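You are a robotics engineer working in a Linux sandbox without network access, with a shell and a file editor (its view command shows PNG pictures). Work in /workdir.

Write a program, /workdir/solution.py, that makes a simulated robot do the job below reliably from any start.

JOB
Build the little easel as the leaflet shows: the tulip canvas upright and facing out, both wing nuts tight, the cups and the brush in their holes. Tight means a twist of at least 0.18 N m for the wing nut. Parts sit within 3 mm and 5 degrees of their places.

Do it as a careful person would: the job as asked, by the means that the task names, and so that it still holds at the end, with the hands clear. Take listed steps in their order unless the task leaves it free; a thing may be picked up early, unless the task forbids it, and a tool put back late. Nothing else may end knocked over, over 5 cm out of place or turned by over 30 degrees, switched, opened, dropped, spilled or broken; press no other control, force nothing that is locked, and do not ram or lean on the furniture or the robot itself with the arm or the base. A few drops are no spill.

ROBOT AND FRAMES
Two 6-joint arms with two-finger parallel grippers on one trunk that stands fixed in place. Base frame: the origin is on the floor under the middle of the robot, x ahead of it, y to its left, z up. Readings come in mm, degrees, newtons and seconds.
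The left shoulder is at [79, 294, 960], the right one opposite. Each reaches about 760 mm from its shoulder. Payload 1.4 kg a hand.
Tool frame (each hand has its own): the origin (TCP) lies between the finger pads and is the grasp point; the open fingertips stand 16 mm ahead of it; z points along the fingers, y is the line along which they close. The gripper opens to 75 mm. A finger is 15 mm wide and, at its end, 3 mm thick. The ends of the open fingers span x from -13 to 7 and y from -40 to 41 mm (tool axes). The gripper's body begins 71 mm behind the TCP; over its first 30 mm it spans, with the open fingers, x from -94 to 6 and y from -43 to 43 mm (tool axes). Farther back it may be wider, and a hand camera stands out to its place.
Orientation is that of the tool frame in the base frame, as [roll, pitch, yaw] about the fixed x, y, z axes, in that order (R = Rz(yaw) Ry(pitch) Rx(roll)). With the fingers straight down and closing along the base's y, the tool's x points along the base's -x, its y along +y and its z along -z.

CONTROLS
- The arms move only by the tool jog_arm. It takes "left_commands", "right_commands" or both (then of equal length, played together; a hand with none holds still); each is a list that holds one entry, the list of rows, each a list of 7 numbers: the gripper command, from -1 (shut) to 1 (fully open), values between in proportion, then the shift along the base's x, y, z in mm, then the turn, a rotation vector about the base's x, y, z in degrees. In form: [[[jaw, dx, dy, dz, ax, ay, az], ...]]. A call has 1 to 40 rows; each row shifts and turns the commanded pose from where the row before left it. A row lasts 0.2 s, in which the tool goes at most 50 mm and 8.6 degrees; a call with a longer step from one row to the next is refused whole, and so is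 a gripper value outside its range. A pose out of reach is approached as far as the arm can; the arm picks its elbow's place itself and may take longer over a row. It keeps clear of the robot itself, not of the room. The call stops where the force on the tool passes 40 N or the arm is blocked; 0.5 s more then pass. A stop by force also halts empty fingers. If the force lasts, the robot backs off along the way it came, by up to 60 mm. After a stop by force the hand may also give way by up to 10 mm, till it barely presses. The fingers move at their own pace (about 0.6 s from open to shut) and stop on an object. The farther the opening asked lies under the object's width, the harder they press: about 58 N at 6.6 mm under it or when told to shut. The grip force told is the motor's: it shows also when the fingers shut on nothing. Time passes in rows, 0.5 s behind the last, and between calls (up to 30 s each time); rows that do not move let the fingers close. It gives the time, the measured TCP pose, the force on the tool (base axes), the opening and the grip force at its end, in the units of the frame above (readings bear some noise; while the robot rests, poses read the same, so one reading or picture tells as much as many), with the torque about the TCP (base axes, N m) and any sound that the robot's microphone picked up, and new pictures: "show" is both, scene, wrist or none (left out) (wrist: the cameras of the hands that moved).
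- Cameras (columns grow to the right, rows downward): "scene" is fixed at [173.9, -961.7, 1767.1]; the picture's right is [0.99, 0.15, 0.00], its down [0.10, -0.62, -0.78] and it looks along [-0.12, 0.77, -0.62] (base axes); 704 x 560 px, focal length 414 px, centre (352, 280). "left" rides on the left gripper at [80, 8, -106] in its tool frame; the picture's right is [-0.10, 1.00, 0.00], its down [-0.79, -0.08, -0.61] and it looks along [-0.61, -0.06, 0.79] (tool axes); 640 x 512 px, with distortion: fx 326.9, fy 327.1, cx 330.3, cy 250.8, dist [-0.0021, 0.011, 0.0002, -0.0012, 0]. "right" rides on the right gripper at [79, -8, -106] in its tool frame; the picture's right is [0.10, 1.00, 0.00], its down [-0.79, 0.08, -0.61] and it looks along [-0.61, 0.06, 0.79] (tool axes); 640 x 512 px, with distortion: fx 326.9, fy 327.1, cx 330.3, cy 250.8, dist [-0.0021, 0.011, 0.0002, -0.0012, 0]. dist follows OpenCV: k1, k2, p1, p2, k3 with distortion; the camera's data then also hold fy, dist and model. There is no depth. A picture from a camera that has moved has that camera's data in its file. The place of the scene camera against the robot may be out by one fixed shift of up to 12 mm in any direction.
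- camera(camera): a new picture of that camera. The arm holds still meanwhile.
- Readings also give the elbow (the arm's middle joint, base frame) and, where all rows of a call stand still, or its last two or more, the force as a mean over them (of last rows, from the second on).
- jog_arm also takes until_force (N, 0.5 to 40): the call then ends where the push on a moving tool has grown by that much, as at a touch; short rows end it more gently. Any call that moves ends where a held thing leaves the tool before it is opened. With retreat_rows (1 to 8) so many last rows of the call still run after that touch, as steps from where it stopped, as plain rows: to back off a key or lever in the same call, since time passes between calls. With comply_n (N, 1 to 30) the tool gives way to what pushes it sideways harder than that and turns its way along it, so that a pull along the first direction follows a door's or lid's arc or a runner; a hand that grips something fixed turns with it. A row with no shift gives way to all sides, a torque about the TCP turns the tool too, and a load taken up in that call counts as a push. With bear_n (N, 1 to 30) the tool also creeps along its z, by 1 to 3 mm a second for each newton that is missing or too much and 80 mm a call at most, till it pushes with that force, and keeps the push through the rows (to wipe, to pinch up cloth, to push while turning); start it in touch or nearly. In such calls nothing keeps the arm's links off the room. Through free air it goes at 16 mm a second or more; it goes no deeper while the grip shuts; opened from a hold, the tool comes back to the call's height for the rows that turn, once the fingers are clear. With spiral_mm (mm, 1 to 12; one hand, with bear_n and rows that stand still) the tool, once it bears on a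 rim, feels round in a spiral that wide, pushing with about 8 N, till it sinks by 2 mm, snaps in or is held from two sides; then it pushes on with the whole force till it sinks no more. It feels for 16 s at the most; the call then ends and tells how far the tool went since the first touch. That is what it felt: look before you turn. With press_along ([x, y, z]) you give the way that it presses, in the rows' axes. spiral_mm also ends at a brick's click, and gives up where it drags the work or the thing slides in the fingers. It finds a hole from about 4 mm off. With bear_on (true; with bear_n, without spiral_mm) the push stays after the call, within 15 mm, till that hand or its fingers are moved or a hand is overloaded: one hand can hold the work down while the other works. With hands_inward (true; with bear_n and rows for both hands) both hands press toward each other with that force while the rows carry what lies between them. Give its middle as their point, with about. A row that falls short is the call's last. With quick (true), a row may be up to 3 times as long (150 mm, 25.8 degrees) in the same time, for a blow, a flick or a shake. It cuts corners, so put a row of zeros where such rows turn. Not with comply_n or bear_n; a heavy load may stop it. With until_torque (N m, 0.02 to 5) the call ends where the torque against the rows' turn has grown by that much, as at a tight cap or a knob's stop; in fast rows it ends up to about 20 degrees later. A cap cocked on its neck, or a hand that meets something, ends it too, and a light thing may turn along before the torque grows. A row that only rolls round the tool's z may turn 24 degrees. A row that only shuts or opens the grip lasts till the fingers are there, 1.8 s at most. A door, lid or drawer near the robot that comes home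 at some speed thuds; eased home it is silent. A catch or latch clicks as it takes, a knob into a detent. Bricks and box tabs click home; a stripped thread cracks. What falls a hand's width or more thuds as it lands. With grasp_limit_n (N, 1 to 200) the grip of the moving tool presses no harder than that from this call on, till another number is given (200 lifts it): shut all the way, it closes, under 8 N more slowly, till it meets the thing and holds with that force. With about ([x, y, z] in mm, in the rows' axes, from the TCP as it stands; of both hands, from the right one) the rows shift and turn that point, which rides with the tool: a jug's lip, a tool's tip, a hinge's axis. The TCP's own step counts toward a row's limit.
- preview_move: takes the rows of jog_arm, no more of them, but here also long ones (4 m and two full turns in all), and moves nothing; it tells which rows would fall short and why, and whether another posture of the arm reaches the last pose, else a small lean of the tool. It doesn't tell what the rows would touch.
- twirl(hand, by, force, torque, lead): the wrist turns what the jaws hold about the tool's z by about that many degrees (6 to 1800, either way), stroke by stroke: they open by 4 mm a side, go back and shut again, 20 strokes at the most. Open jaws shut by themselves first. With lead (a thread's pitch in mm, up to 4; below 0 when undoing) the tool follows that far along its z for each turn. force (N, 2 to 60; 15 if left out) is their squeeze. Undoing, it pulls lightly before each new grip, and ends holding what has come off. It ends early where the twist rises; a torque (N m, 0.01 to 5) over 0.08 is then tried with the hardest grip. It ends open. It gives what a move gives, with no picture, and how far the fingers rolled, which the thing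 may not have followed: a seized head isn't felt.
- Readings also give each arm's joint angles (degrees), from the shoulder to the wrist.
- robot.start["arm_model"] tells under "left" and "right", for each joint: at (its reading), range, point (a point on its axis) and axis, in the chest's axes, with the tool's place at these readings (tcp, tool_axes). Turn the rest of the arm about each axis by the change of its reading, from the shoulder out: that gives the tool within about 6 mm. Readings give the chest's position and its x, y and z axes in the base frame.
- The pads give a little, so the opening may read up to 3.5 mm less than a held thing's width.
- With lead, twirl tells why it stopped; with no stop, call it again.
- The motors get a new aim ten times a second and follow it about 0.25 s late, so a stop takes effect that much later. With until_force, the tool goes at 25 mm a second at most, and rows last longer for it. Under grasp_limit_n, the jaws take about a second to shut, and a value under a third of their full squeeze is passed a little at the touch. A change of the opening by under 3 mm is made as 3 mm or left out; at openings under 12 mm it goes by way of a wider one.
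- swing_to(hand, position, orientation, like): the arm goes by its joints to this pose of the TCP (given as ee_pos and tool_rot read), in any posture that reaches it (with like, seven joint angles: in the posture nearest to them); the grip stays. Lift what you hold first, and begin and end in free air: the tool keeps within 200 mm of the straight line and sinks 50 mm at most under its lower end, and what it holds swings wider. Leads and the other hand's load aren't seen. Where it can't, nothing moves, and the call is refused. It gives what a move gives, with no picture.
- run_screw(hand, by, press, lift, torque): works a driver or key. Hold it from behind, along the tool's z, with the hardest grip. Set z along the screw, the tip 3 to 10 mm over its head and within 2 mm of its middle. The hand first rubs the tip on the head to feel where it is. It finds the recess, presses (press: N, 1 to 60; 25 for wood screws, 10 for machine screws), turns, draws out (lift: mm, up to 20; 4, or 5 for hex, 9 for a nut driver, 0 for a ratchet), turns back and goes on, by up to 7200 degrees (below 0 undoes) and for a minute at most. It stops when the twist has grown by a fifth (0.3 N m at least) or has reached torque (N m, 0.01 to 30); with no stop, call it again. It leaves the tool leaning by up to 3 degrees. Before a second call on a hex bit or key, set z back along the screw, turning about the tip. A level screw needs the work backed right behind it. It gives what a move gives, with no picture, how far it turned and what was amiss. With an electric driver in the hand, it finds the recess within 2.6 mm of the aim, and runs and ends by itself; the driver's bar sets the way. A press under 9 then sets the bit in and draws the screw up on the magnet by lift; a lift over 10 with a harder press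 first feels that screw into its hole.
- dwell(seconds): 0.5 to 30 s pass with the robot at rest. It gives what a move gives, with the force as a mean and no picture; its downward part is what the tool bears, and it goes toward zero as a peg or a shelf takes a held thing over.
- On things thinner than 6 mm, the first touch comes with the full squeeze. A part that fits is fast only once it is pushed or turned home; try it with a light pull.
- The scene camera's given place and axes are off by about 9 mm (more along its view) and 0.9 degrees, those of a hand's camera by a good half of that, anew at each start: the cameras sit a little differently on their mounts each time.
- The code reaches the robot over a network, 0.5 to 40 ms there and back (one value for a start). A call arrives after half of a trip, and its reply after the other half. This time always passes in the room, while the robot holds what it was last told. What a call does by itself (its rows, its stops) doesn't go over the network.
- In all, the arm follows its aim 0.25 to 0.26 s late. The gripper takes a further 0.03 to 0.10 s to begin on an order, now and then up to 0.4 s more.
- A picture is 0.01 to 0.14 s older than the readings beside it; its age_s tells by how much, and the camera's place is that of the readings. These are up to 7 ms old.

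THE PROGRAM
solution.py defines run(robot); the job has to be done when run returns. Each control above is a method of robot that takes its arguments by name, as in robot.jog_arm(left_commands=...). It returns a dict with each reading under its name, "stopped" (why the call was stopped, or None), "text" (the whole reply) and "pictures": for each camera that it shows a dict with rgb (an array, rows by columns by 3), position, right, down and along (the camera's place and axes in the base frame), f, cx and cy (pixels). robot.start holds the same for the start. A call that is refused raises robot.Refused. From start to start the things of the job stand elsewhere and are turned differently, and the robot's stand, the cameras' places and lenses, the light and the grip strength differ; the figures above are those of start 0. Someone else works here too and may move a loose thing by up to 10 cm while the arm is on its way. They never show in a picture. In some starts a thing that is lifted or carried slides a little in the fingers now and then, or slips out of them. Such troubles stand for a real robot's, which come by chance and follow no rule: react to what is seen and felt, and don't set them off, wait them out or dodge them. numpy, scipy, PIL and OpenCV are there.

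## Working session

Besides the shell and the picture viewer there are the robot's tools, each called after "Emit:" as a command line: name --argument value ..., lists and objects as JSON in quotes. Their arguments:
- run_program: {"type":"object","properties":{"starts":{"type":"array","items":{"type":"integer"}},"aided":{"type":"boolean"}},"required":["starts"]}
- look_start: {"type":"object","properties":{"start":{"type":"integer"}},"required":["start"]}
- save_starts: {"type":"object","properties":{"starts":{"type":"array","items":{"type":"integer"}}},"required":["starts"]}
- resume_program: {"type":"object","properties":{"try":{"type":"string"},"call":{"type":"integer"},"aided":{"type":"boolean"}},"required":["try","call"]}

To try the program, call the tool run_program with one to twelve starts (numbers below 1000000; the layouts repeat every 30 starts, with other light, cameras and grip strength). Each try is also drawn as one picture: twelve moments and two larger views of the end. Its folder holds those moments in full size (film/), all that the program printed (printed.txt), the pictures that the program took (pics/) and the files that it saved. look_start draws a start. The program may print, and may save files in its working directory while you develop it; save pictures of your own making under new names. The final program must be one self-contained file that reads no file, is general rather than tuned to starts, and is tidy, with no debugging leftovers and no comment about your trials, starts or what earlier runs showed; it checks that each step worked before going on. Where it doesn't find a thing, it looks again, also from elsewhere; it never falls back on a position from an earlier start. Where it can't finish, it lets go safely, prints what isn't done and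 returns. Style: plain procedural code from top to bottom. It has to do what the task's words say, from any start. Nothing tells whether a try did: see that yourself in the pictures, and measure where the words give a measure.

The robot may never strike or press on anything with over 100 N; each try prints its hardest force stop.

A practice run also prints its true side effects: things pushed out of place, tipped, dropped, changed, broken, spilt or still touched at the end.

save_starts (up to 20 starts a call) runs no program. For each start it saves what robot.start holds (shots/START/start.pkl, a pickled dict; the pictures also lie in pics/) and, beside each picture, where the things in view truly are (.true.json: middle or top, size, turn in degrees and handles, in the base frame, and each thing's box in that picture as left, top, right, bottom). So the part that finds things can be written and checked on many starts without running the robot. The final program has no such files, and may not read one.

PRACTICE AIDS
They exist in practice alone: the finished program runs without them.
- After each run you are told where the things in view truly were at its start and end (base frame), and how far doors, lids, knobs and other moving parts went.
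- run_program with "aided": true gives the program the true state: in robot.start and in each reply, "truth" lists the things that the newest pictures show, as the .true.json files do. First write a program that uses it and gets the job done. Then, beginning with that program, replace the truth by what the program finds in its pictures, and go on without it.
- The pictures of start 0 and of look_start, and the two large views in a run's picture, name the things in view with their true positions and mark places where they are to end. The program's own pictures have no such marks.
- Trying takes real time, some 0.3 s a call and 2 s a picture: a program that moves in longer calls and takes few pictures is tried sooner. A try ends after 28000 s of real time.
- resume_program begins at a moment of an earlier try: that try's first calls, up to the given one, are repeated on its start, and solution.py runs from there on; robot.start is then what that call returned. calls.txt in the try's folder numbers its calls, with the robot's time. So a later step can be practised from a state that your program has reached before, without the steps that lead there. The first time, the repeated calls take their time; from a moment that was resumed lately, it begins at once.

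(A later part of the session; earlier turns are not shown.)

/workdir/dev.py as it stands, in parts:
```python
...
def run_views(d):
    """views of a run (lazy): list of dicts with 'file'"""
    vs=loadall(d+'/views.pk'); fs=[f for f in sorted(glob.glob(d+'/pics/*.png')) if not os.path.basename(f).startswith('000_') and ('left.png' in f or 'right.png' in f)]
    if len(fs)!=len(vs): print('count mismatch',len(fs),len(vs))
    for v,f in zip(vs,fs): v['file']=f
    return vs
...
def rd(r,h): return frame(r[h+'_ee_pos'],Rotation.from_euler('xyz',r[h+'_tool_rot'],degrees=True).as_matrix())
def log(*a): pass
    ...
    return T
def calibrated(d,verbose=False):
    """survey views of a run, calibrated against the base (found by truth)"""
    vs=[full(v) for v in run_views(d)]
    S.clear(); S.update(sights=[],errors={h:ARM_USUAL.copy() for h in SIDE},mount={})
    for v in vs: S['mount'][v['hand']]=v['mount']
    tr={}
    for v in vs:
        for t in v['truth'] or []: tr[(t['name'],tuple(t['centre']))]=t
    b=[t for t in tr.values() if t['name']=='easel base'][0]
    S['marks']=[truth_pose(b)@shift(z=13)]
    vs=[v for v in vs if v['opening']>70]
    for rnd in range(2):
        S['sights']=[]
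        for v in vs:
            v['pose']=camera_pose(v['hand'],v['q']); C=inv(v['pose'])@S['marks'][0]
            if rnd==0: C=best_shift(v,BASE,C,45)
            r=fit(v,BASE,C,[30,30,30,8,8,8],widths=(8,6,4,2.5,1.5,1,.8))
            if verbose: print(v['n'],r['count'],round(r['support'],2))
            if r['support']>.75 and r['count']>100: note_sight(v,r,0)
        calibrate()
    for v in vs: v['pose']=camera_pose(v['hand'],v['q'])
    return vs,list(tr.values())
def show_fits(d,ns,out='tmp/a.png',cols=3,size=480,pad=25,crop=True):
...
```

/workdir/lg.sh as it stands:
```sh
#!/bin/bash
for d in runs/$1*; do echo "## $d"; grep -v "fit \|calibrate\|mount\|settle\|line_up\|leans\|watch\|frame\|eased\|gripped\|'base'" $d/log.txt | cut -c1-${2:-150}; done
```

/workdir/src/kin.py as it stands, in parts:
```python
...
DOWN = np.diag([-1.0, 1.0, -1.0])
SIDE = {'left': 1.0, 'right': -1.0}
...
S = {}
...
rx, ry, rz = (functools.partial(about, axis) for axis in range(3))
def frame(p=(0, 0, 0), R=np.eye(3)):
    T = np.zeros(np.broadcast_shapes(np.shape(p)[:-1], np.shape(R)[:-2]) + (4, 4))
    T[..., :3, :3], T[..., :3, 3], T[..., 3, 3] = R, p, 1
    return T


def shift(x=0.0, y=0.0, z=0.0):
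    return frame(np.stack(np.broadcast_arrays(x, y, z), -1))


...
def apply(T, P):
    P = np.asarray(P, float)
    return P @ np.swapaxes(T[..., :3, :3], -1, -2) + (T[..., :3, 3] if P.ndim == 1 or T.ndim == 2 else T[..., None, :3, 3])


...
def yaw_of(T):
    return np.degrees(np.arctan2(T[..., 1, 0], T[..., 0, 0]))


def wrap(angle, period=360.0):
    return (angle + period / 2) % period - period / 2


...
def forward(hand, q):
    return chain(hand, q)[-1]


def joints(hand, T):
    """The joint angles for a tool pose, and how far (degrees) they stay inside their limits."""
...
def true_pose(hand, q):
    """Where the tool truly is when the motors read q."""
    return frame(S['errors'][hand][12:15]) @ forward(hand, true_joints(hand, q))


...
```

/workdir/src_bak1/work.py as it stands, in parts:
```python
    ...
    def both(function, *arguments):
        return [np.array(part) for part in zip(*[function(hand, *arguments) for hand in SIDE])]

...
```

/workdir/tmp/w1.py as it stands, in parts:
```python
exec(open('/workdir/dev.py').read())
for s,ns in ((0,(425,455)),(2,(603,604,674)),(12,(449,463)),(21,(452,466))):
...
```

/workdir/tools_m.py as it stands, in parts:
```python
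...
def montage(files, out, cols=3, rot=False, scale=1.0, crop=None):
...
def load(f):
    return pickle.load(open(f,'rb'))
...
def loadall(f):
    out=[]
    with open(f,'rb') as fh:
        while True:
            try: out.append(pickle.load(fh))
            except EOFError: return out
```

View /workdir/runs/039_start10/film.png

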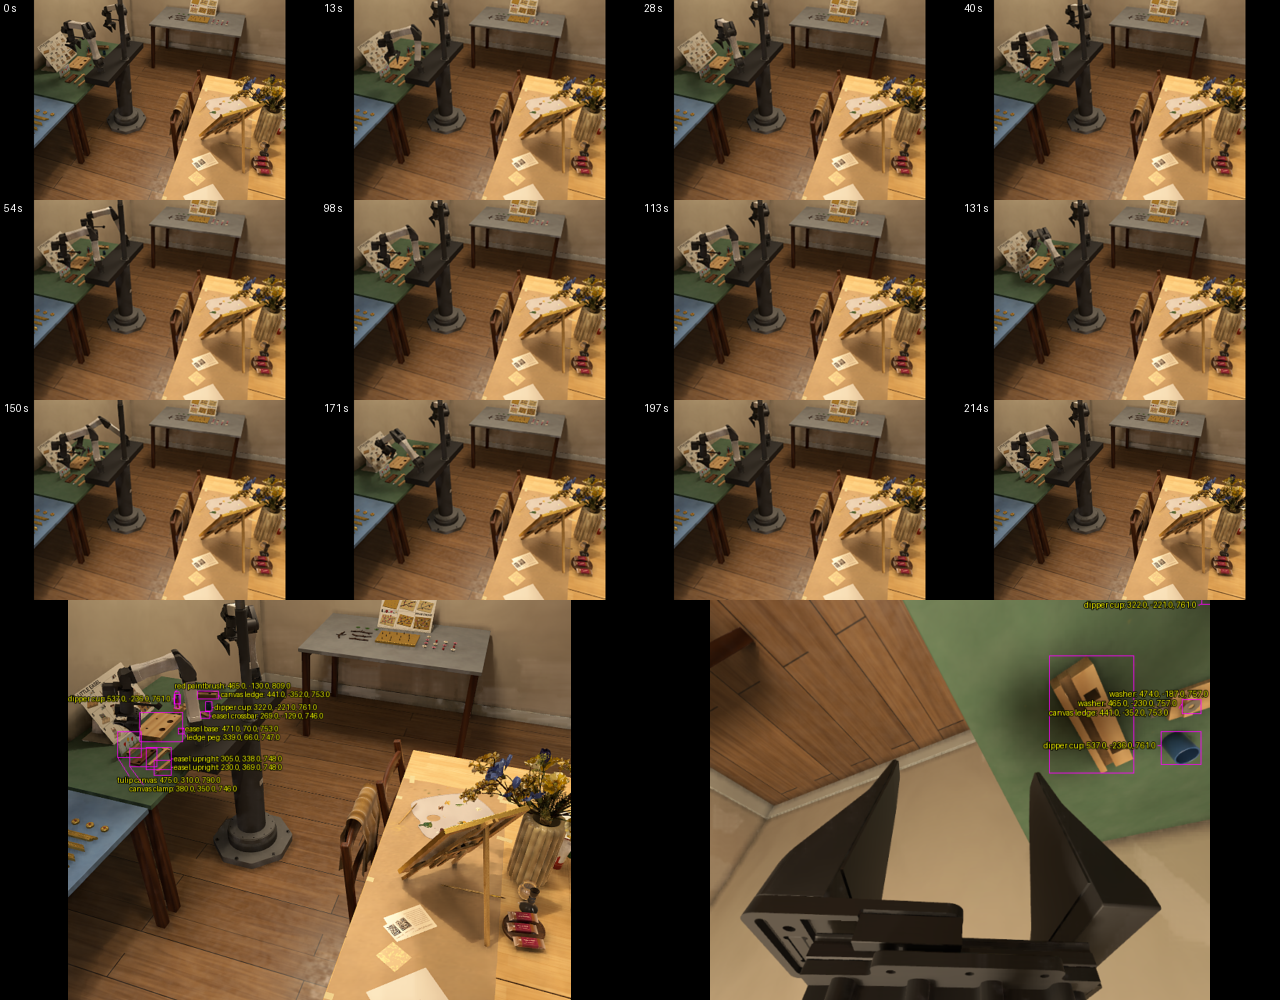

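```bash
cd /workdir && cat > tmp/o1.py <<'E'
exec(open('/workdir/dev.py').read())
import re
rows=[]
for d in sorted(glob.glob('runs/03[6789]_start*')):
    L=[l for l in open(d+'/log.txt') if '] things' in l]
    if not L: continue
    th=eval(L[0][L[0].index('{'):L[0].index('}')+1])
    tr=[t for v in loadall(d+'/views.pk')[:30] for t in v['truth'] or [] if t['name']=='easel base'][0]
    cal=[l for l in open(d+'/log.txt') if 'calibrate' in l][2]
    e=[np.array(x.split(),float) for x in re.findall(r'\[([^\]]*)\]',cal)[2:4]]
    rows.append([th['base'][0]-tr['centre'][0],th['base'][1]-tr['centre'][1],wrap(th['base'][2]-tr['yaw']),*e[0][12:15],*e[1][12:15]])
    print(d[5:],np.array(rows[-1]),e[0][:6],e[1][:6])
print(np.mean(rows,0),np.std(rows,0))
E
python tmp/o1.py
```

```text
036_start0 [-9.   1.   0.   1.9  0.7  1.4 -1.9 -0.7  1.5] [-0.1 -0.2 -0.1  2.3 -0.4 -2.9] [ 0.  -0.2 -0.4  1.1 -1.  -1.9]
036_start1 [-10.    1.    0.    5.5   3.7   0.6  -5.5  -3.7   0.1] [-0.6 -0.1  0.1  3.3 -2.  -0.2] [-0.2 -0.5 -0.1  0.2 -1.9  1.1]
036_start11 [ 2.  -1.   0.  -0.4  0.7  0.4  0.4 -0.7  0.2] [-0.1 -0.4 -0.4 -0.9  0.1  1.9] [-0.1 -0.5 -0.3 -1.1  0.4  1.8]
036_start13 [-3.  -1.   0.   3.7  1.2  1.  -3.7 -1.2  0.7] [-0.2 -0.2 -0.2  0.9 -0.8 -0.9] [ 0.1 -0.5 -0.3 -0.6  0.3  0.7]
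036_start2 [ 4.  -5.  -1.  -3.  -2.2  0.8  3.   2.2  1.6] [ 0.6 -0.5 -0.6 -2.4  0.5 -4.7] [ 0.4 -0.2 -0.5  0.4  2.9 -0.7]
036_start3 [-9.   0.   0.   2.5  2.1  0.7 -2.5 -2.1  1.1] [ 0.3 -0.4 -0.1  1.9  0.4  3.2] [ 0.5 -0.4 -0.3  1.   1.3  2.8]
036_start4 [-2.   2.   0.  -4.3  0.3  0.4  4.3 -0.3  1.1] [ 0.1 -0.6 -0.3 -0.8  1.  -1. ] [-0.2 -0.3 -0.1  1.1 -1.  -1.7]
036_start6 [-3.   5.   0.   6.2  1.7  0.9 -6.2 -1.7  0.7] [-0.3 -0.2 -0.   2.5 -0.1 -1.5] [ 0.2 -0.4 -0.5 -1.5 -1.6 -2.8]
036_start8 [-10.   -1.    0.   -0.7  -0.6   0.7   0.7   0.6   0.1] [ 0.6 -0.6 -0.1  1.4  1.8 -0.4] [ 0.6 -0.7  0.1  1.9  1.6 -4.4]
036_start9 [-12.    1.    0.    6.7   1.7   0.6  -6.7  -1.7   0.2] [-0.4 -0.3  0.2  3.4 -1.8 -1.3] [ 0.  -0.7  0.   0.8  0.3  3.3]
037_start10 [-10.    0.    1.    1.6   2.3   1.1  -1.6  -2.3   1.1] [-0.  -0.4 -0.   2.3  0.3  1.4] [ 0.1 -0.4 -0.2  1.1 -0.3  1.1]
037_start15 [-9.  -3.   0.   5.1  0.6 -0.1 -5.1 -0.6  1. ] [ 0.3 -0.7  0.3  2.3  0.9  4.5] [ 0.6 -0.3 -0.4  0.2  2.  -2.7]
037_start16 [-10.   -5.   -1.   -4.6   2.3   1.1   4.6  -2.3   0.7] [ 0.6 -0.4 -0.3  0.4  0.4  3.5] [ 0.3 -0.   0.   3.   1.7 -0.7]
037_start17 [-2.   2.   0.  -4.2  0.2  0.4  4.2 -0.2  0.6] [ 0.1 -0.4 -0.2 -0.1  2.1  2.9] [-0.2 -0.3 -0.1  1.2 -0.7  2.5]
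037_start18 [ 2.   2.   0.   2.2  2.4  0.4 -2.2 -2.4  0.3] [-0.1 -0.6 -0.3 -0.2 -1.3 -2.9] [ 0.1 -0.6 -0.4 -1.3 -0.4  1.2]
037_start20 [-8.  -2.   0.  -1.8  2.4  0.3  1.8 -2.4  0.4] [ 0.3 -0.5 -0.1  1.1  0.3  4.5] [ 0.1 -0.5  0.1  1.8 -0.1 -1. ]
037_start21 [ 2.   0.   0.  -3.6  1.7  0.2  3.6 -1.7  2.4] [ 0.3 -0.7 -0.4 -1.6  1.1  3.8] [ 0.1  0.1 -0.7  0.3 -0.4 -0.4]
037_start22 [ 0.   1.   0.   1.6  3.2  0.3 -1.6 -3.2  0.6] [-0.2 -0.7 -0.2  0.2 -1.3 -0.8] [-0.1 -0.5 -0.3 -0.3 -0.7  3.2]
037_start5 [-16.    0.    0.   11.9   1.8   1.5 -11.9  -1.8  -0.5] [-0.2  0.1  0.3  5.6 -0.1  0.7] [ 0.7 -1.  -0.2 -0.7  0.2  2. ]
038_start23 [ -3.    0.   -1.  -14.4  -2.3   0.4  14.4   2.3   1.3] [ 1.  -0.5 -0.8 -3.3  3.4 -2. ] [-0.1  0.2  0.2  4.5  1.2  1.4]
038_start24 [-1.  -2.   0.   3.8  2.1  1.3 -3.8 -2.1 -0.1] [-0.  -0.1 -0.3  1.2 -0.7  2.5] [ 0.2 -0.8 -0.2 -1.3 -0.2 -3.6]
038_start25 [-1.  -2.  -1.   0.6  2.7  0.8 -0.6 -2.7  1.9] [-0.2 -0.4 -0.3 -0.2 -2.   0.1] [-0.2 -0.2 -0.5  0.1 -1.3 -2.9]
038_start26 [-1.  -4.   0.  -1.8  1.6 -0.6  1.8 -1.6  0.1] [ 0.3 -1.1 -0.2 -1.1 -1.3  2.9] [ 0.2 -0.7 -0.1  0.7  0.9 -2. ]
038_start27 [ 6.  -3.   0.  -2.6  1.9  0.3  2.6 -1.9  0.6] [ 0.4 -0.6 -0.5 -2.   0.3  2.6] [ 0.2 -0.5 -0.3 -0.   1.6  3.7]
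038_start28 [-9.  -1.  -1.  -3.2  1.5  0.9  3.2 -1.5  0.4] [ 0.1 -0.3 -0.2  0.9  0.1  1.1] [-0.1 -0.2  0.1  2.2 -0.3 -0.3]
038_start29 [-3.  -3.   0.  -0.6  1.1  0.5  0.6 -1.1  1.2] [ 0.3 -0.5 -0.2  0.1 -0.1  0.2] [ 0.2 -0.2 -0.3  0.9  1.6  1.4]
039_start0 [-10.    1.    0.    0.9   0.6   1.4  -0.9  -0.6   1.6] [-0.1 -0.2 -0.1  2.3 -0.4 -2.9] [-0.1 -0.3 -0.3  1.5 -1.3 -2. ]
039_start12 [-9.  -2.   0.  -3.8  0.6  0.4  3.8 -0.6  1.7] [ 0.3 -0.5 -0.1 -0.   0.1  0.6] [ 0.1  0.  -0.2  2.4  0.  -2.5]
039_start18 [ 2.   2.   0.   2.8  2.2  0.3 -2.8 -2.2  0.2] [-0.2 -0.7 -0.3 -0.1 -1.3 -3. ] [ 0.  -0.7 -0.4 -1.3 -0.5  1.2]
039_start2 [ 4.  -4.  -1.  -3.1 -2.3  0.8  3.1  2.3  1.4] [ 0.6 -0.5 -0.6 -2.3  0.6 -4.6] [ 0.4 -0.2 -0.5  0.3  2.8 -0.7]
039_start21 [ 2.  -1.   0.  -3.8  1.3  0.1  3.8 -1.3  2.2] [ 0.2 -0.7 -0.3 -1.6  1.1  3.7] [-0.1  0.  -0.6  0.3 -0.4 -0.4]
039_start5 [-16.    1.    0.   12.5   1.4   0.9 -12.5  -1.4  -0.3] [-0.3 -0.2  0.5  5.7 -0.1  0.6] [ 0.6 -0.9 -0.2 -0.8  0.3  1.9]
039_start8 [-10.   -1.    0.   -1.4  -0.5   0.7   1.4   0.5   0.7] [ 0.5 -0.4 -0.1  1.4  1.9 -0.4] [ 0.4 -0.5  0.   2.1  1.3 -4.6]
[-4.61 -0.67 -0.15  0.37  1.15  0.63 -0.37 -1.15  0.81] [5.93 2.22 0.43 5.05 1.43 0.45 5.05 1.43 0.7 ]
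```

```bash
cd /workdir && cat > tmp/o2.py <<'E'
exec(open('/workdir/dev.py').read())
import re
data=[]
for d in sorted(glob.glob('runs/03[678]_start*')):
    L=[l for l in open(d+'/log.txt') if '] things' in l]
    if not L: continue
    th=eval(L[0][L[0].index('{'):L[0].index('}')+1])
    tr=[t for v in loadall(d+'/views.pk')[:30] for t in v['truth'] or [] if t['name']=='easel base'][0]
    cal=[l for l in open(d+'/log.txt') if 'calibrate' in l][2]
    e=[np.array(x.split(),float) for x in re.findall(r'\[([^\]]*)\]',cal)[2:4]]
    data.append((np.array([th['base'][0]-tr['centre'][0],th['base'][1]-tr['centre'][1],0]),e))
for p,yaw,pitch in (((345,191,964),0,0),((400,200,800),0,0),((400,300,850),0,0),((400,150,850),0,20),((350,250,900),0,0),((450,250,850),0,0)):
    out=[];both=[]
    for off,e in data:
        S['errors']=dict(left=e[0],right=e[1]); b=[]
        for h in SIDE:
            q=joints(h,shift(p[0],p[1]*SIDE[h],p[2])@ry(-pitch)@frame(R=DOWN))[0]
            b.append((true_pose(h,q)[:3,3]-forward(h,q)[:3,3]-off))
        out+=[b[0],b[1]*[1,-1,1]]; both.append(np.mean(b,0))
    print(p,pitch,'each',np.mean(out,0),np.std(out,0),'common',np.mean(both,0),np.std(both,0),np.abs(both-np.mean(both,0)).max(0))
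E
python tmp/o2.py
```

```text
(345, 191, 964) 0 each [0.87 2.   2.42] [1.58 2.57 0.61] common [0.87 0.26 2.42] [1.32 1.88 0.54] [3.17 6.38 1.03]
(400, 200, 800) 0 each [1.82 1.38 3.15] [1.93 2.42 0.68] common [1.82 0.25 3.15] [1.12 1.88 0.62] [2.64 6.48 1.17]
(400, 300, 850) 0 each [1.43 0.72 2.95] [2.21 1.32 0.63] common [1.43 0.2  2.95] [1.09 1.04 0.58] [2.76 2.51 1.14]
(400, 150, 850) 20 each [0.39 2.36 1.79] [1.63 3.7  2.61] common [0.39 0.31 1.79] [1.28 2.88 1.56] [2.77 9.08 2.96]
(350, 250, 900) 0 each [1.07 1.33 2.5 ] [1.87 1.67 0.6 ] common [1.07 0.22 2.5 ] [1.11 1.2  0.52] [2.79 4.27 1.08]
(450, 250, 850) 0 each [1.4  0.96 3.21] [1.97 1.58 0.73] common [1.4  0.23 3.21] [1.09 1.27 0.65] [2.8  4.61 1.37]
```

```bash
cd /workdir && cat > tmp/d1.py <<'E'
exec(open('/workdir/dev.py').read())
d='runs/039_start8'
S.update(pickle.load(open(d+'/state_522.pk','rb'))[0])
print(S['things']['crossbar']['pose'][:3,3])
TIPS = np.array([(x, y, 16) for x in (-5, 5.5) for y in (-3, 3)])
for c in loadall(d+'/calls.pk'):
    if 523<=c['n']<=541 or 820<c['n']<828:
        h=c['hand']; T=true_pose(h,joints(h,rd(c['now'],h))[0]); A=true_pose(h,joints(h,c['aims'][-1])[0]); p=apply(T,TIPS); k=p[:,2].argmin()
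        print(c['n'],c['rows'],'tip',p[k],'aim',apply(A,TIPS)[k],'z',T[:3,2],'y',T[:3,1],'F',c['now'][h+'_force'])
for l in open(d+'/log.txt'):
    if 'MOVE crossbar' in l: print(l.split()[0],end=' ')
for n in (522,533,543,555,565,575,651,761,810,819,829):
    f=d+'/state_%d.pk'%n
    if os.path.exists(f):
        P=pickle.load(open(f,'rb'))[0]['things']['crossbar']['pose']; print(n,P[:2,3],yaw_of(P))
show_fits(d,[525,533,536,543,822,829],'tmp/a.png',3,500,crop=False)
E
python tmp/d1.py
```

```text
[ 696.79 -354.85  740.  ]
523 16 tip [246.82 479.16 982.06] aim [246.2  481.26 983.3 ] z [ 0.16  0.08 -0.98] y [-0.49  0.87 -0.01] F [2.3, 1.8, 0.2]
524 14 tip [ 701.8  -359.04  786.38] aim [ 699.64 -359.83  781.74] z [ 0.72 -0.1  -0.69] y [-0.38  0.77 -0.51] F [0.2, 0.0, 1.1]
526 2 tip [ 701.46 -361.01  765.54] aim [ 701.52 -361.44  765.66] z [ 0.71 -0.1  -0.7 ] y [-0.38  0.77 -0.5 ] F [-5.2, 0.9, 0.8]
527 1 tip [ 703.26 -361.52  758.25] aim [ 701.52 -361.44  755.66] z [ 0.71 -0.11 -0.69] y [-0.38  0.77 -0.51] F [-2.0, 0.7, 1.7]
528 1 tip [ 703.71 -361.7   758.14] aim [ 700.64 -361.4   754.37] z [ 0.72 -0.1  -0.69] y [-0.38  0.77 -0.51] F [-0.2, -0.3, 0.7]
529 1 tip [ 700.84 -361.99  754.04] aim [ 699.53 -361.27  753.13] z [ 0.71 -0.1  -0.7 ] y [-0.38  0.78 -0.5 ] F [1.8, -0.1, 0.0]
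530 39 tip [ 554.33 -465.26  738.91] aim [ 509.42 -472.2   706.48] z [ 0.7  -0.04 -0.71] y [-0.42  0.78 -0.46] F [2.6, 2.5, 3.5]
531 7 tip [ 552.59 -463.28  764.29] aim [ 551.96 -464.05  767.46] z [ 0.7  -0.04 -0.72] y [-0.43  0.78 -0.45] F [3.9, -2.5, -2.0]
532 13 tip [ 590.88 -382.66  825.14] aim [ 590.18 -380.55  823.37] z [ 0.32 -0.07 -0.94] y [0.57 0.81 0.14] F [-11.0, 2.4, -0.9]
534 8 tip [ 706.5  -361.13  786.07] aim [ 704.55 -357.74  781.74] z [ 0.73 -0.13 -0.67] y [0.55 0.7  0.46] F [7.5, -1.7, -1.0]
536 2 tip [ 706.76 -360.08  770.52] aim [ 704.7  -357.09  766.53] z [ 0.73 -0.13 -0.67] y [0.55 0.7  0.46] F [-2.1, 0.3, 2.3]
537 1 tip [ 706.53 -360.06  758.39] aim [ 704.7  -357.09  756.53] z [ 0.73 -0.14 -0.67] y [0.55 0.7  0.46] F [-6.1, 0.2, 1.4]
538 1 tip [ 704.77 -359.26  755.83] aim [ 703.75 -355.61  755.62] z [ 0.73 -0.13 -0.67] y [0.55 0.7  0.46] F [1.1, -1.0, -0.7]
539 1 tip [ 703.88 -356.62  752.45] aim [ 703.69 -354.53  755.98] z [ 0.73 -0.13 -0.67] y [0.56 0.69 0.46] F [-7.5, 0.2, 1.8]
540 39 tip [ 513.2  -416.77  738.89] aim [ 481.23 -411.94  713.14] z [ 0.7  -0.13 -0.7 ] y [0.57 0.69 0.44] F [4.2, -0.2, 2.9]
541 7 tip [ 510.9  -414.3   767.43] aim [ 510.98 -414.43  769.85] z [ 0.7  -0.12 -0.71] y [0.57 0.69 0.44] F [0.4, -0.8, -2.2]
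822 2 tip [ 706.41 -366.51  763.  ] aim [ 706.74 -367.67  765.74] z [ 0.62 -0.23 -0.75] y [0.78 0.2  0.59] F [-0.4, -0.3, 2.2]
823 1 tip [ 706.48 -366.02  753.74] aim [ 706.74 -367.67  755.73] z [ 0.62 -0.23 -0.75] y [0.78 0.2  0.59] F [-4.1, 0.5, 0.7]
824 1 tip [ 706.53 -366.64  752.94] aim [ 706.86 -368.5   756.74] z [ 0.63 -0.23 -0.74] y [0.78 0.2  0.59] F [2.0, -0.2, 0.1]
825 1 tip [ 706.29 -366.74  753.14] aim [ 706.95 -369.01  758.14] z [ 0.62 -0.23 -0.75] y [0.78 0.2  0.59] F [-1.3, -0.1, 0.5]
826 39 tip [ 527.9  -432.42  748.76] aim [ 484.08 -425.17  713.47] z [ 0.63 -0.24 -0.74] y [0.78 0.21 0.59] F [1.3, -0.2, 4.8]
827 8 tip [ 524.81 -430.53  773.57] aim [ 527.29 -433.63  781.38] z [ 0.62 -0.23 -0.75] y [0.79 0.21 0.58] F [1.6, 0.0, -3.6]
[522] [533] [543] [555] [565] [575] [585] [593] [603] [613] [622] [631] [640] [651] [660] [669] [679] [689] [698] [708] [717] [727] [737] [747] [761] [771] [780] [790] [800] [810] [819] 522 [ 696.79 -354.85] 79.08627663488855
533 [ 699.63 -355.96] 79.91459552744604
543 [ 699.33 -355.32] 79.70248176259251
555 [ 700.5 -358.8] 79.64767674519115
565 [ 700.51 -358.09] 79.31879955517122
575 [ 699.86 -355.21] 79.56936427056615
651 [ 700.16 -357.22] 80.76662942715625
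761 [ 704.56 -359.42] 80.43113575490413
810 [ 704.46 -356.98] 80.63643400494476
819 [ 705.63 -356.37] 80.09643421997875
829 [ 532.13 -418.31] 74.4157287730925Traceback (most recent call last):
  File "/workdir/tmp/d1.py", line 16, in <module>
    show_fits(d,[525,533,536,543,822,829],'tmp/a.png',3,500,crop=False)
    ~~~~~~~~~^^^^^^^^^^^^^^^^^^^^^^^^^^^^^^^^^^^^^^^^^^^^^^^^^^^^^^^^^^
  File "<string>", line 68, in show_fits
KeyError: 536
```

```bash
cd /workdir && sed -n 1173,1184p runs/039_start18/log.txt | cut -c1-150; sed -n 1230,1240p runs/039_start8/log.txt | cut -c1-150; cat > tmp/d2.py <<'E'
exec(open('/workdir/dev.py').read())
d='runs/039_start18'
S.update(pickle.load(open(d+'/state_344.pk','rb'))[0])
print(S['things']['canvas']['pose'])
for c in loadall(d+'/calls.pk'):
    if 344<=c['n']<=364:
        h=c['hand']; T=true_pose(h,joints(h,rd(c['now'],h))[0])
        print(c['n'],h,c['rows'],'pad',apply(T,(-1.5,0,10)),'z',T[:3,2],'y',T[:3,1],'F',c['now'][h+'_force'],c['now'][h+'_opening'], [l for l in c['now']['text'].split('\n') if 'sound' in l or 'thud' in l])
vs=run_views(d); ims=[]
for v in vs:
    if 344<v['n']<372:
        print(v['n'],[(t['centre'],t['yaw'],t['tilt']) for t in v['truth'] if 'tulip' in t['name']])
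        ims.append(np.ascontiguousarray(cv2.imread(v['file'])[::-1,::-1]))
montage(ims[:4],'tmp/a.png',2)
E
python tmp/d2.py
```

```text
[344] === MOVE canvas left 18.97 10 [368.32 258.55]
[347]   fit canvas n 128 sup 0.89 [-0.3  -0.33 -3.14 -0.08 -0.2  -0.78]
[351]   settle [-1.09 -1.49  4.46] [-0.6  -0.48  2.85] [-0.28 -0.85 -0.8 ]
[352]   settle [-0.05  0.35  0.88]
[353] gripped canvas 11.1 57.1 [-0.77 -0.86  0.09]
[356] lifted [-0.84 -0.22 -5.87 -0.    0.47  0.07]
[360]   settle [-1.31 -2.22  2.8 ] [-0.22 -1.72  1.09]
[364] resync left [-3.8  -3.26  3.66 -0.16  0.03 -0.14]
[365]   fit canvas n 148 sup 0.41 [ 4.25 -3.54  1.26  0.36  0.47  0.39]
[365]   fit canvas n 148 sup 0.43 [ 0.08 -0.03  1.2   0.34  0.46 -0.  ]
[365]   fit canvas n 148 sup 0.43 [-1.23 -0.93  1.14  0.41  0.41  3.04]
[365]   fit canvas n 148 sup 0.42 [-0.11 -0.09  1.19  0.34  0.46 -0.06]
[416] === MOVE canvas left 13.6 3 [297.55 245.5 ]
[419]   fit canvas n 106 sup 0.96 [ 0.73  3.48 -1.85  0.11 -0.03 -0.16]
[422]   settle [ 1.37 -1.29  3.27] [0.96 0.19 0.98]
[423]   settle [0.11 0.09 1.47]
[424] gripped canvas 11.2 51.0 [0.63 0.19 1.06]
[427] lifted [-0.86 -0.86 -4.77 -0.    0.09 -0.1 ]
[430]   settle [ 1.51 -0.3   1.9 ] [1.01 0.29 0.81]
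[435]   fit canvas n 138 sup 0.89 [-0.92  1.46 -0.49  0.33  0.62  0.56]
[435]   fit canvas n 138 sup 0.89 [-0.    0.   -0.49  0.33  0.62  0.  ]
[435]   fit canvas n 138 sup 0.89 [-11.36   2.96  -0.49   0.33   0.61   1.19]
[435]   fit canvas n 138 sup 0.89 [-0.01 -0.   -0.49  0.32  0.62  0.  ]
[[  0.01   1.     0.   628.18]
 [ -1.     0.01   0.   212.78]
 [  0.     0.     1.   745.  ]
 [  0.     0.     0.     1.  ]]
345 right 12 pad [ 250.71 -483.29  989.08] z [ 0.14 -0.09 -0.99] y [ 0.5   0.86 -0.  ] F [0.2, -0.8, -0.2] 75.0 []
346 left 12 pad [608.92 210.98 845.67] z [ 0.16 -0.27 -0.95] y [-0.99 -0.01 -0.17] F [-1.0, 0.1, -0.4] 74.5 []
348 left 2 pad [612.73 210.64 837.68] z [ 0.17 -0.28 -0.95] y [-0.98  0.   -0.18] F [-8.6, 0.2, 0.5] 54.4 []
349 left 1 pad [613.9  211.05 825.92] z [ 0.17 -0.28 -0.95] y [-0.98  0.   -0.18] F [-0.9, 0.0, 0.0] 54.4 []
350 left 1 pad [614.38 212.05 824.31] z [ 0.17 -0.28 -0.95] y [-0.98  0.   -0.18] F [7.5, -0.5, 0.0] 54.4 []
351 left 1 pad [614.7  211.68 820.66] z [ 0.16 -0.27 -0.95] y [-0.98  0.01 -0.17] F [-2.9, -0.3, 0.0] 54.4 []
352 left 1 pad [615.97 212.89 816.44] z [ 0.17 -0.27 -0.95] y [-0.98  0.01 -0.17] F [-10.8, -0.2, 0.3] 54.4 []
353 left 2 pad [615.26 211.68 815.65] z [ 0.16 -0.27 -0.95] y [-0.98  0.01 -0.17] F [0.7, 0.6, 1.1] 11.1 []
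354 left 2 pad [615.19 209.96 816.37] z [ 0.17 -0.28 -0.95] y [-0.98  0.01 -0.18] F [11.1, 0.3, 0.7] 11.1 []
355 left 2 pad [615.08 210.05 815.87] z [ 0.17 -0.28 -0.95] y [-0.98  0.01 -0.17] F [0.3, 0.0, -0.7] 11.1 []
356 left 4 pad [609.06 209.71 840.03] z [ 0.16 -0.28 -0.95] y [-0.99  0.01 -0.17] F [3.0, 0.0, -1.6] 11.1 []
357 left 40 pad [369.06 256.33 902.54] z [ 0.13  0.24 -0.96] y [ 0.89 -0.45  0.01] F [-1.1, 2.2, 0.6] 11.1 []
358 left 4 pad [367.68 256.59 862.12] z [ 0.13  0.24 -0.96] y [ 0.89 -0.45  0.01] F [2.6, -0.5, -0.1] 11.1 []
359 left 4 pad [367.4  257.1  823.75] z [ 0.13  0.24 -0.96] y [ 0.89 -0.45  0.  ] F [0.5, -0.6, -0.4] 11.1 []
360 left 1 pad [368.5  257.6  822.04] z [ 0.13  0.24 -0.96] y [ 0.89 -0.46  0.  ] F [-0.1, -0.9, 0.3] 11.1 []
361 left 3 pad [368.61 258.19 815.21] z [ 0.13  0.24 -0.96] y [ 0.89 -0.46  0.  ] F [-0.3, -1.1, 2.9] 11.1 []
362 left 3 pad [367.44 259.16 813.3 ] z [ 0.12  0.24 -0.96] y [ 0.89 -0.46 -0.  ] F [-3.5, 1.4, 0.9] 21.1 []
363 left 6 pad [365.67 259.87 854.68] z [ 0.12  0.24 -0.96] y [ 0.89 -0.46 -0.01] F [-0.6, 0.9, -0.9] 21.1 []
364 left 15 pad [377.08 294.7  838.34] z [ 0.04  0.2  -0.98] y [0.38 0.9  0.2 ] F [-1.8, -0.8, 1.5] 74.5 []
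347 [([625.0, 210.0, 790.0], -90.0, 0)]
365 [([367.0, 254.0, 785.0], 63.0, 5)]
367 [([382.0, 229.0, 746.0], 69.0, 90)]
369 [([382.0, 229.0, 746.0], 69.0, 90)]
```

View /workdir/tmp/a.png

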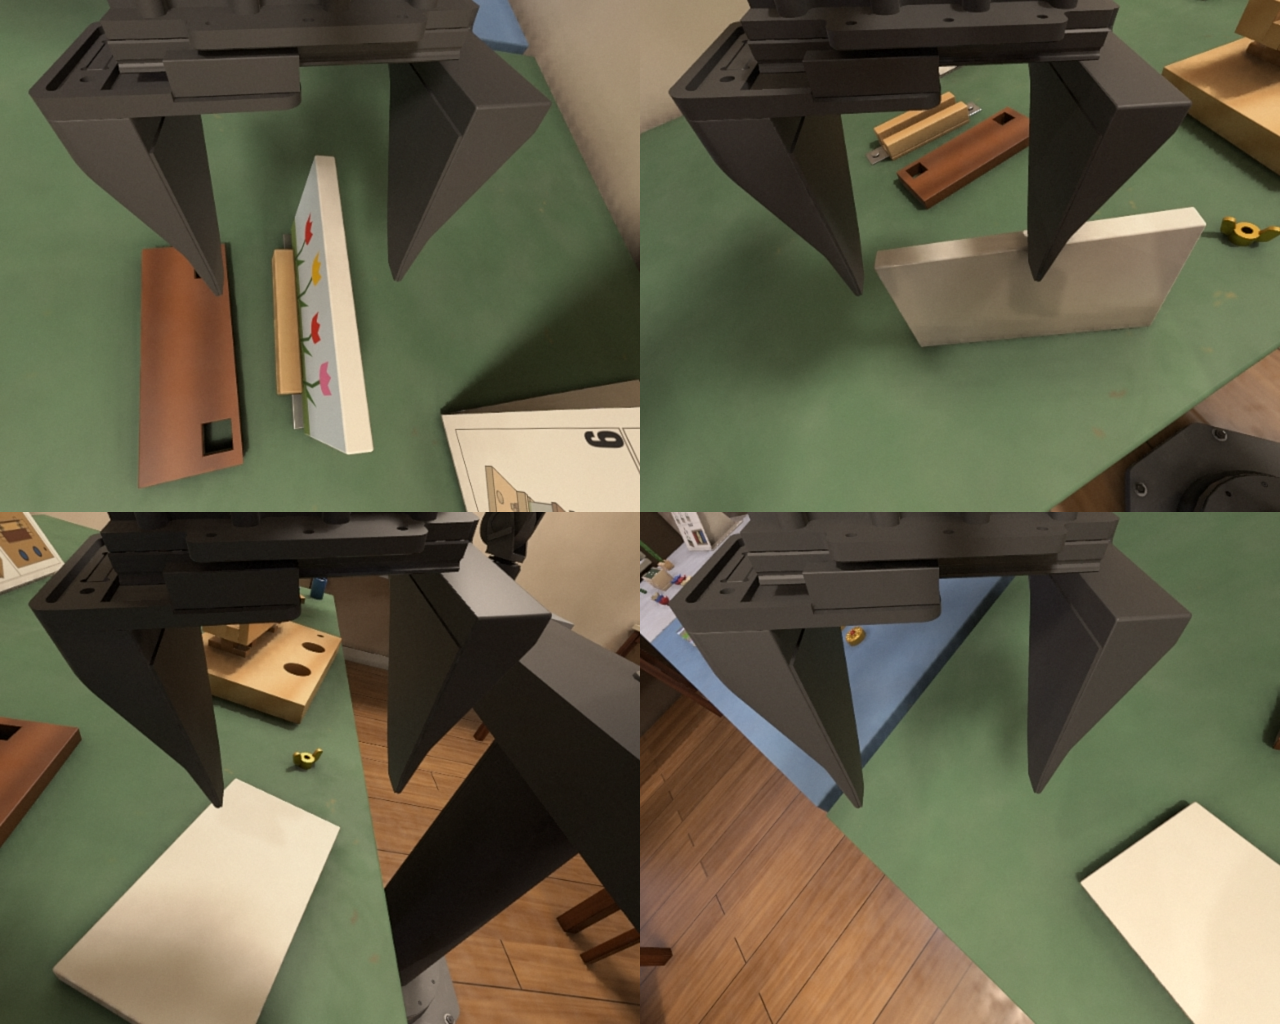

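```bash
cd /workdir && sed -n 897,916p runs/039_start8/log.txt | cut -c1-170; sed -n 866,876p runs/039_start21/log.txt | cut -c1-170; sed -n 1298,1306p runs/039_start8/log.txt | cut -c1-170; cat > tmp/d3.py <<'E'
exec(open('/workdir/dev.py').read())
for d,a,b in (('runs/039_start8',131,135),('runs/039_start21',50,53),('runs/039_start8',466,469)):
  for c in loadall(d+'/calls.pk'):
    if a<=c['n']<=b:
        h=c['hand']; print(c['n'],h,c['rows'],c['now'][h+'_ee_pos'],'F',c['now'][h+'_force'],c['now'][h+'_opening'],c['now'][h+'_gripper_force'],c['now']['stopped'],c['now']['text'].split('\n')[0][:200])
E
python tmp/d3.py; sed -n 2575,2577p runs/039_start8/log.txt; grep -n "TROUBLE" runs/039_start8/log.txt | tail -12
```

```text
[99] lifted [-3.06 -0.02 -4.63 -0.09  0.59  0.07]
[102]   settle [ 1.76 -1.3   2.49] [ 2.08 -0.14  1.3 ]
[105] slide plan 9.92 [508.89  -6.75 416.   -13.69 430.   -80.  ] [] [('left', 17, np.float64(3.1)), ('right', 15, np.float64(2.4))]
[108]   fit base n 135 sup 1.0 [-0.75 -1.51  2.16 -0.32  0.45 -0.33]
[111]   settle [ 1.65 -0.67  4.51] [ 0.   -0.27  1.03]
[113]   settle [ 0.73  1.32 -0.55] [-0.09  0.42 -0.45]
[114] gripped base 59.8 49.9 [ 1.35 -0.83  0.53]
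[119]   settle [ 3.66 -0.86  8.67] [ 3.71 -1.03  8.43] [ 3.6  -0.99  8.25] [ 4.11 -1.24  8.23]
[121] slid [ 3.72 -0.67  8.04 -0.53 -0.02  0.84]
[124]   fit base n 132 sup 1.0 [-1.07  2.62  4.72 -0.27  0.4   1.62]
[124] easel moved [-1.07  2.62  1.62]
[124] slide plan 4.8 [418.65 -11.74 432.05  -4.48 430.   -80.  ] [] [('right', 31, np.float64(2.4))]
[127]   fit base n 228 sup 0.99 [1.14 1.71 2.6  0.59 0.43 0.52]
[131]   settle [2.38 0.88 2.44] [ 1.02 -0.84  0.64] [-0.12 -0.52 -0.02]
[133]   settle [0.9  0.21 1.3 ] [-0.28  0.28  0.41]
[134] gripped base 56.4 50.3 [0.52 0.5  0.3 ]
[135] !! right stopped in row 39 (right hand): the held thing left the tool; the commanded pose is now the measured one []
[135] TROUBLE the base slipped out of the fingers
[137] resync right [-1.1  -4.71 -3.88 -1.29  0.81  0.18]
[139]   fit base n 170 sup 0.28 [-13.8   -2.36   1.46   0.01  -0.09  12.03]
[44] sites [415. -40.] -90: 36.4 [415.   0.] -90: 36.5 [430. -20.] -90: 37.6 [430. -60.] -80: inf [415. -20.] -110: inf [430.  20.] -80: 38.6 [430. -40.] -110: inf [400. 
[44] slide plan 11.15 [441.52 -35.51 475.47 -22.69 415.   -40.  ] [] [('left', 17, np.float64(3.2)), ('right', 15, np.float64(2.4))]
[46]   fit base n 119 sup 1.0 [ 2.11 -1.63  2.35 -0.19  0.11  0.14]
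[49]   settle [ 0.08 -1.07  4.09] [0.31 0.34 2.1 ]
[51]   settle [0.46 0.6  1.28] [0.06 0.18 1.08]
[52] gripped base 54.5 50.0 [ 2.18 -0.41  3.59]
[53] !! left stopped in row 23 (left hand): the held thing left the tool; the commanded pose is now the measured one []
[53] TROUBLE the base slipped out of the fingers
[57]   fit base n 201 sup 0.07 [ 4.89  5.4   0.89 -0.01 -0.05  3.03]
[57]   fit base n 208 sup 0.06 [ 0.35  0.7   0.08 -0.01  0.    2.8 ]
[57]   fit base n 221 sup 0.98 [-1.07 -1.19  2.51  0.26  0.3  -1.13]
[466] placed canvas left 0.9 77 0.94 [ 1.08 -0.12  0.29] 1.01
[466]   TRUTH tulip canvas [ 0.79 16.14 87.  ] yaw -180.0 tilt 1 [808.0, 898.0]
[466] === MOVE clamp left 6.72 0.0 [347.81 252.  ]
[467] resync right [-1.54  4.7   3.94  0.3  -0.54 -0.02]
[468] !! left None ["left hand out of reach, approached as far as the arm can: row 3 (row 3: the arm can't take that pose from this posture; short by 21.0 mm and 1.0 degr
[468] TROUBLE the left arm was stopped on its way
[468] === MOVE clamp left 6.45 0.0 [424.44 179.58]
[469] resync left [ 2.84 -2.83  5.43 -0.33 -0.83 -0.37]
[470]   fit clamp n 156 sup 0.92 [ 1.89  1.99 -1.23  0.14  0.01 -0.02]
131 right 1 [384.0, -38.3, 782.2] F [4.1, 2.2, -0.6] 74.9 0.1 None time: 240.4
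132 right 1 [385.0, -37.6, 777.5] F [0.4, -1.2, 0.8] 74.9 0.1 None time: 241.1
133 right 1 [383.8, -37.5, 776.6] F [0.6, -0.4, 1.2] 74.9 0.0 None time: 241.8
134 right 2 [384.6, -37.3, 776.5] F [-1.5, -1.9, 1.5] 56.4 50.3 None time: 243.4
135 right 39 [400.5, -48.0, 787.5] F [-0.1, 0.0, 0.5] 0.0 38.6 stopped in row 39 (right hand): the held thing left the tool; the commanded pose is now the measured one time: 252.8
50 left 1 [485.5, -36.3, 768.0] F [3.8, -3.0, -0.6] 74.5 0.0 None time: 97.1
51 left 1 [485.1, -36.7, 767.8] F [0.0, 0.2, 0.2] 74.5 0.1 None time: 97.8
52 left 2 [487.2, -37.4, 770.2] F [0.1, -0.6, 3.1] 54.5 50.0 None time: 99.4
53 left 36 [490.6, -74.7, 776.7] F [0.2, -0.7, -0.4] 0.0 36.1 stopped in row 23 (left hand): the held thing left the tool; the commanded pose is now the measured one time: 105.1
467 right 12 [258.2, -479.8, 1005.5] F [-1.0, 2.0, -1.8] 74.6 0.1 None time: 926.9
468 left 38 [443.4, -86.0, 981.8] F [-4.4, 3.1, -1.6] 74.6 0.0 None time: 928.0
469 left 12 [497.0, 240.4, 808.5] F [0.4, 1.2, 0.8] 74.6 0.2 None time: 932.3
[981] === FIT washer 1 right 3.04
[984]   fit washer 1 n 106 sup 0.22 [ 3.14 -4.68 -0.02 -0.01 -0.    0.  ]
[984] TROUBLE the washer 1 is not where it was
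914:[135] TROUBLE the base slipped out of the fingers
1303:[468] TROUBLE the left arm was stopped on its way
2577:[984] TROUBLE the washer 1 is not where it was
2984:[1004] TROUBLE the washer 1 is not where it was
3009:[1007] TROUBLE the washer 1 is out of reach
3011:[1008] TROUBLE the washer 1 is out of reach
3013:[1009] TROUBLE the washer 1 is out of reach
3015:[1010] TROUBLE the washer 1 is out of reach
3017:[1011] TROUBLE the washer 1 is out of reach
3019:[1012] TROUBLE the washer 1 is out of reach
3021:[1013] TROUBLE the washer 1 is out of reach
3023:[1013] TROUBLE the washer 1 is out of reach
```

```bash
cd /workdir && python - <<'E'
exec(open('/workdir/dev.py').read())
d='runs/039_start8'
vs=run_views(d)
for v in vs:
    if v['n'] in (862,984,987,1004,1007): print(v['n'],[(t['name'],t['centre']) for t in v['truth']])
show_fits(d,[862,984,987,1004],'tmp/a.png',2,640,crop=False)
E
```

```text
862 []
984 []
987 []
1004 [('easel base', [440.0, -73.0, 753.0]), ('canvas ledge', [463.0, -80.0, 807.0]), ('tulip canvas', [456.0, -78.0, 853.0]), ('canvas clamp', [459.0, -79.0, 904.0]), ('easel crossbar', [473.0, -84.0, 932.0]), ('red paintbrush', [565.0, -180.0, 809.0]), ('easel upright', [456.0, -136.0, 848.0]), ('ledge peg', [483.0, -29.0, 788.0]), ('dipper cup', [309.0, -113.0, 761.0]), ('easel upright', [491.0, -32.0, 849.0]), ('ledge peg', [447.0, -133.0, 788.0]), ('washer', [492.0, -31.0, 939.0]), ('dipper cup', [422.0, -418.0, 761.0]), ('wing nut', [416.0, -522.0, 748.0]), ('leaflet', [808.0, -18.0, 873.0])]
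1007 [('easel base', [440.0, -73.0, 753.0]), ('canvas ledge', [463.0, -80.0, 807.0]), ('tulip canvas', [456.0, -78.0, 853.0]), ('canvas clamp', [459.0, -79.0, 904.0]), ('easel crossbar', [473.0, -84.0, 932.0]), ('red paintbrush', [565.0, -180.0, 809.0]), ('easel upright', [456.0, -136.0, 848.0]), ('ledge peg', [483.0, -29.0, 788.0]), ('dipper cup', [309.0, -113.0, 761.0]), ('easel upright', [491.0, -32.0, 849.0]), ('ledge peg', [447.0, -133.0, 788.0]), ('washer', [492.0, -31.0, 939.0]), ('dipper cup', [422.0, -418.0, 761.0]), ('wing nut', [416.0, -522.0, 748.0]), ('leaflet', [808.0, -18.0, 873.0])]
```

View /workdir/tmp/a.png

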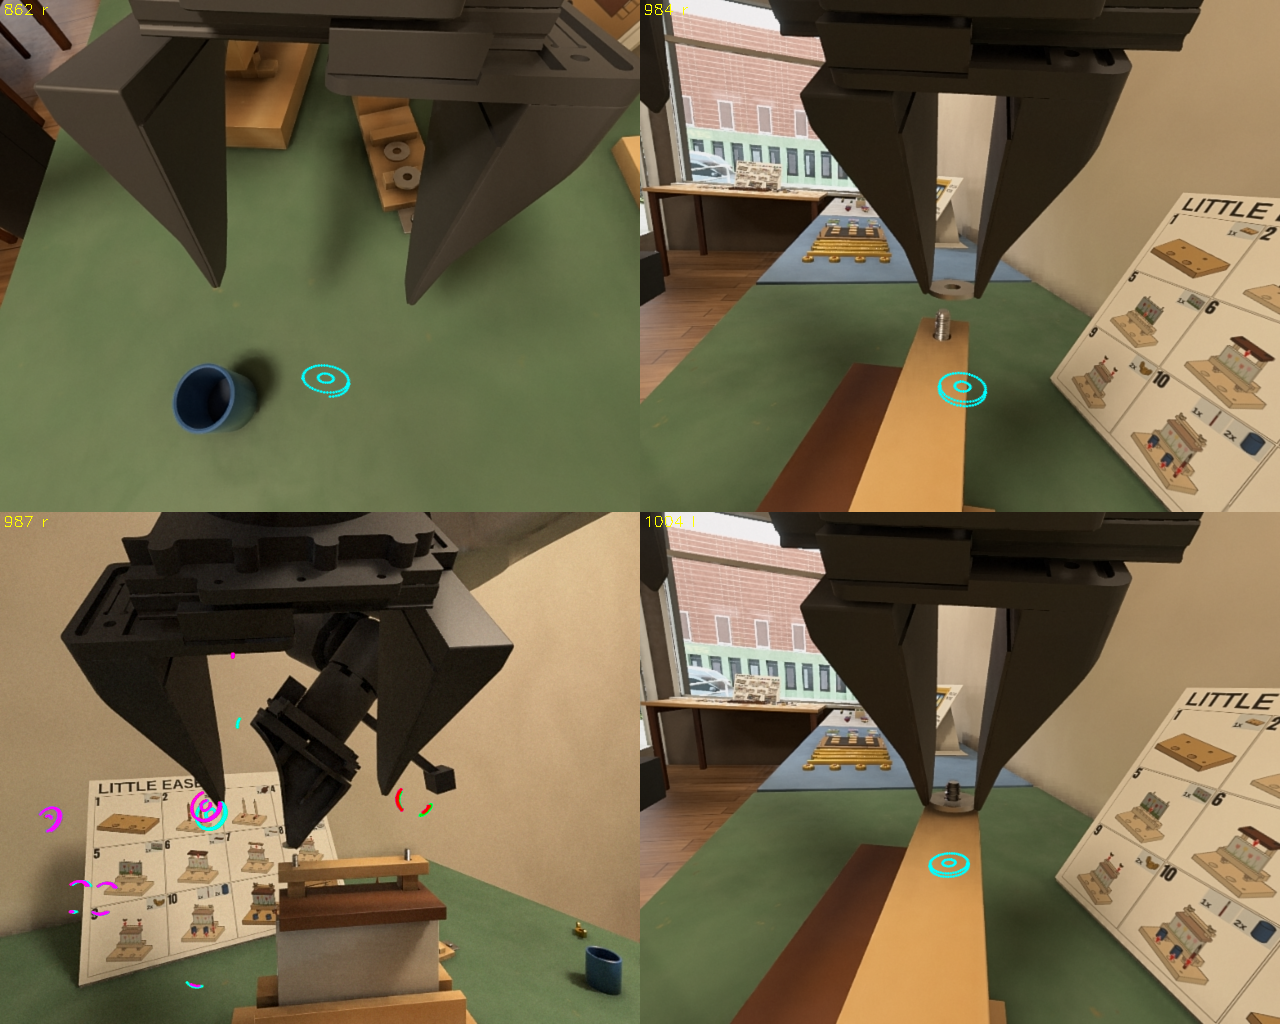

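```bash
cd /workdir && ls runs/039_start8/pics | tail -3 && sed -i "s|fs=\[f for f in sorted(glob.glob(d+'/pics/\*.png'))|fs=[f for f in sorted(glob.glob(d+'/pics/*.png'),key=lambda f:int(os.path.basename(f).split('_')[0]))|" dev.py && python - <<'E'
exec(open('/workdir/dev.py').read())
d='runs/039_start8'
show_fits(d,[862,984,987,1004],'tmp/a.png',2,640,crop=False)
E
```

```text
996_right.png
997_left.json
997_left.png
```

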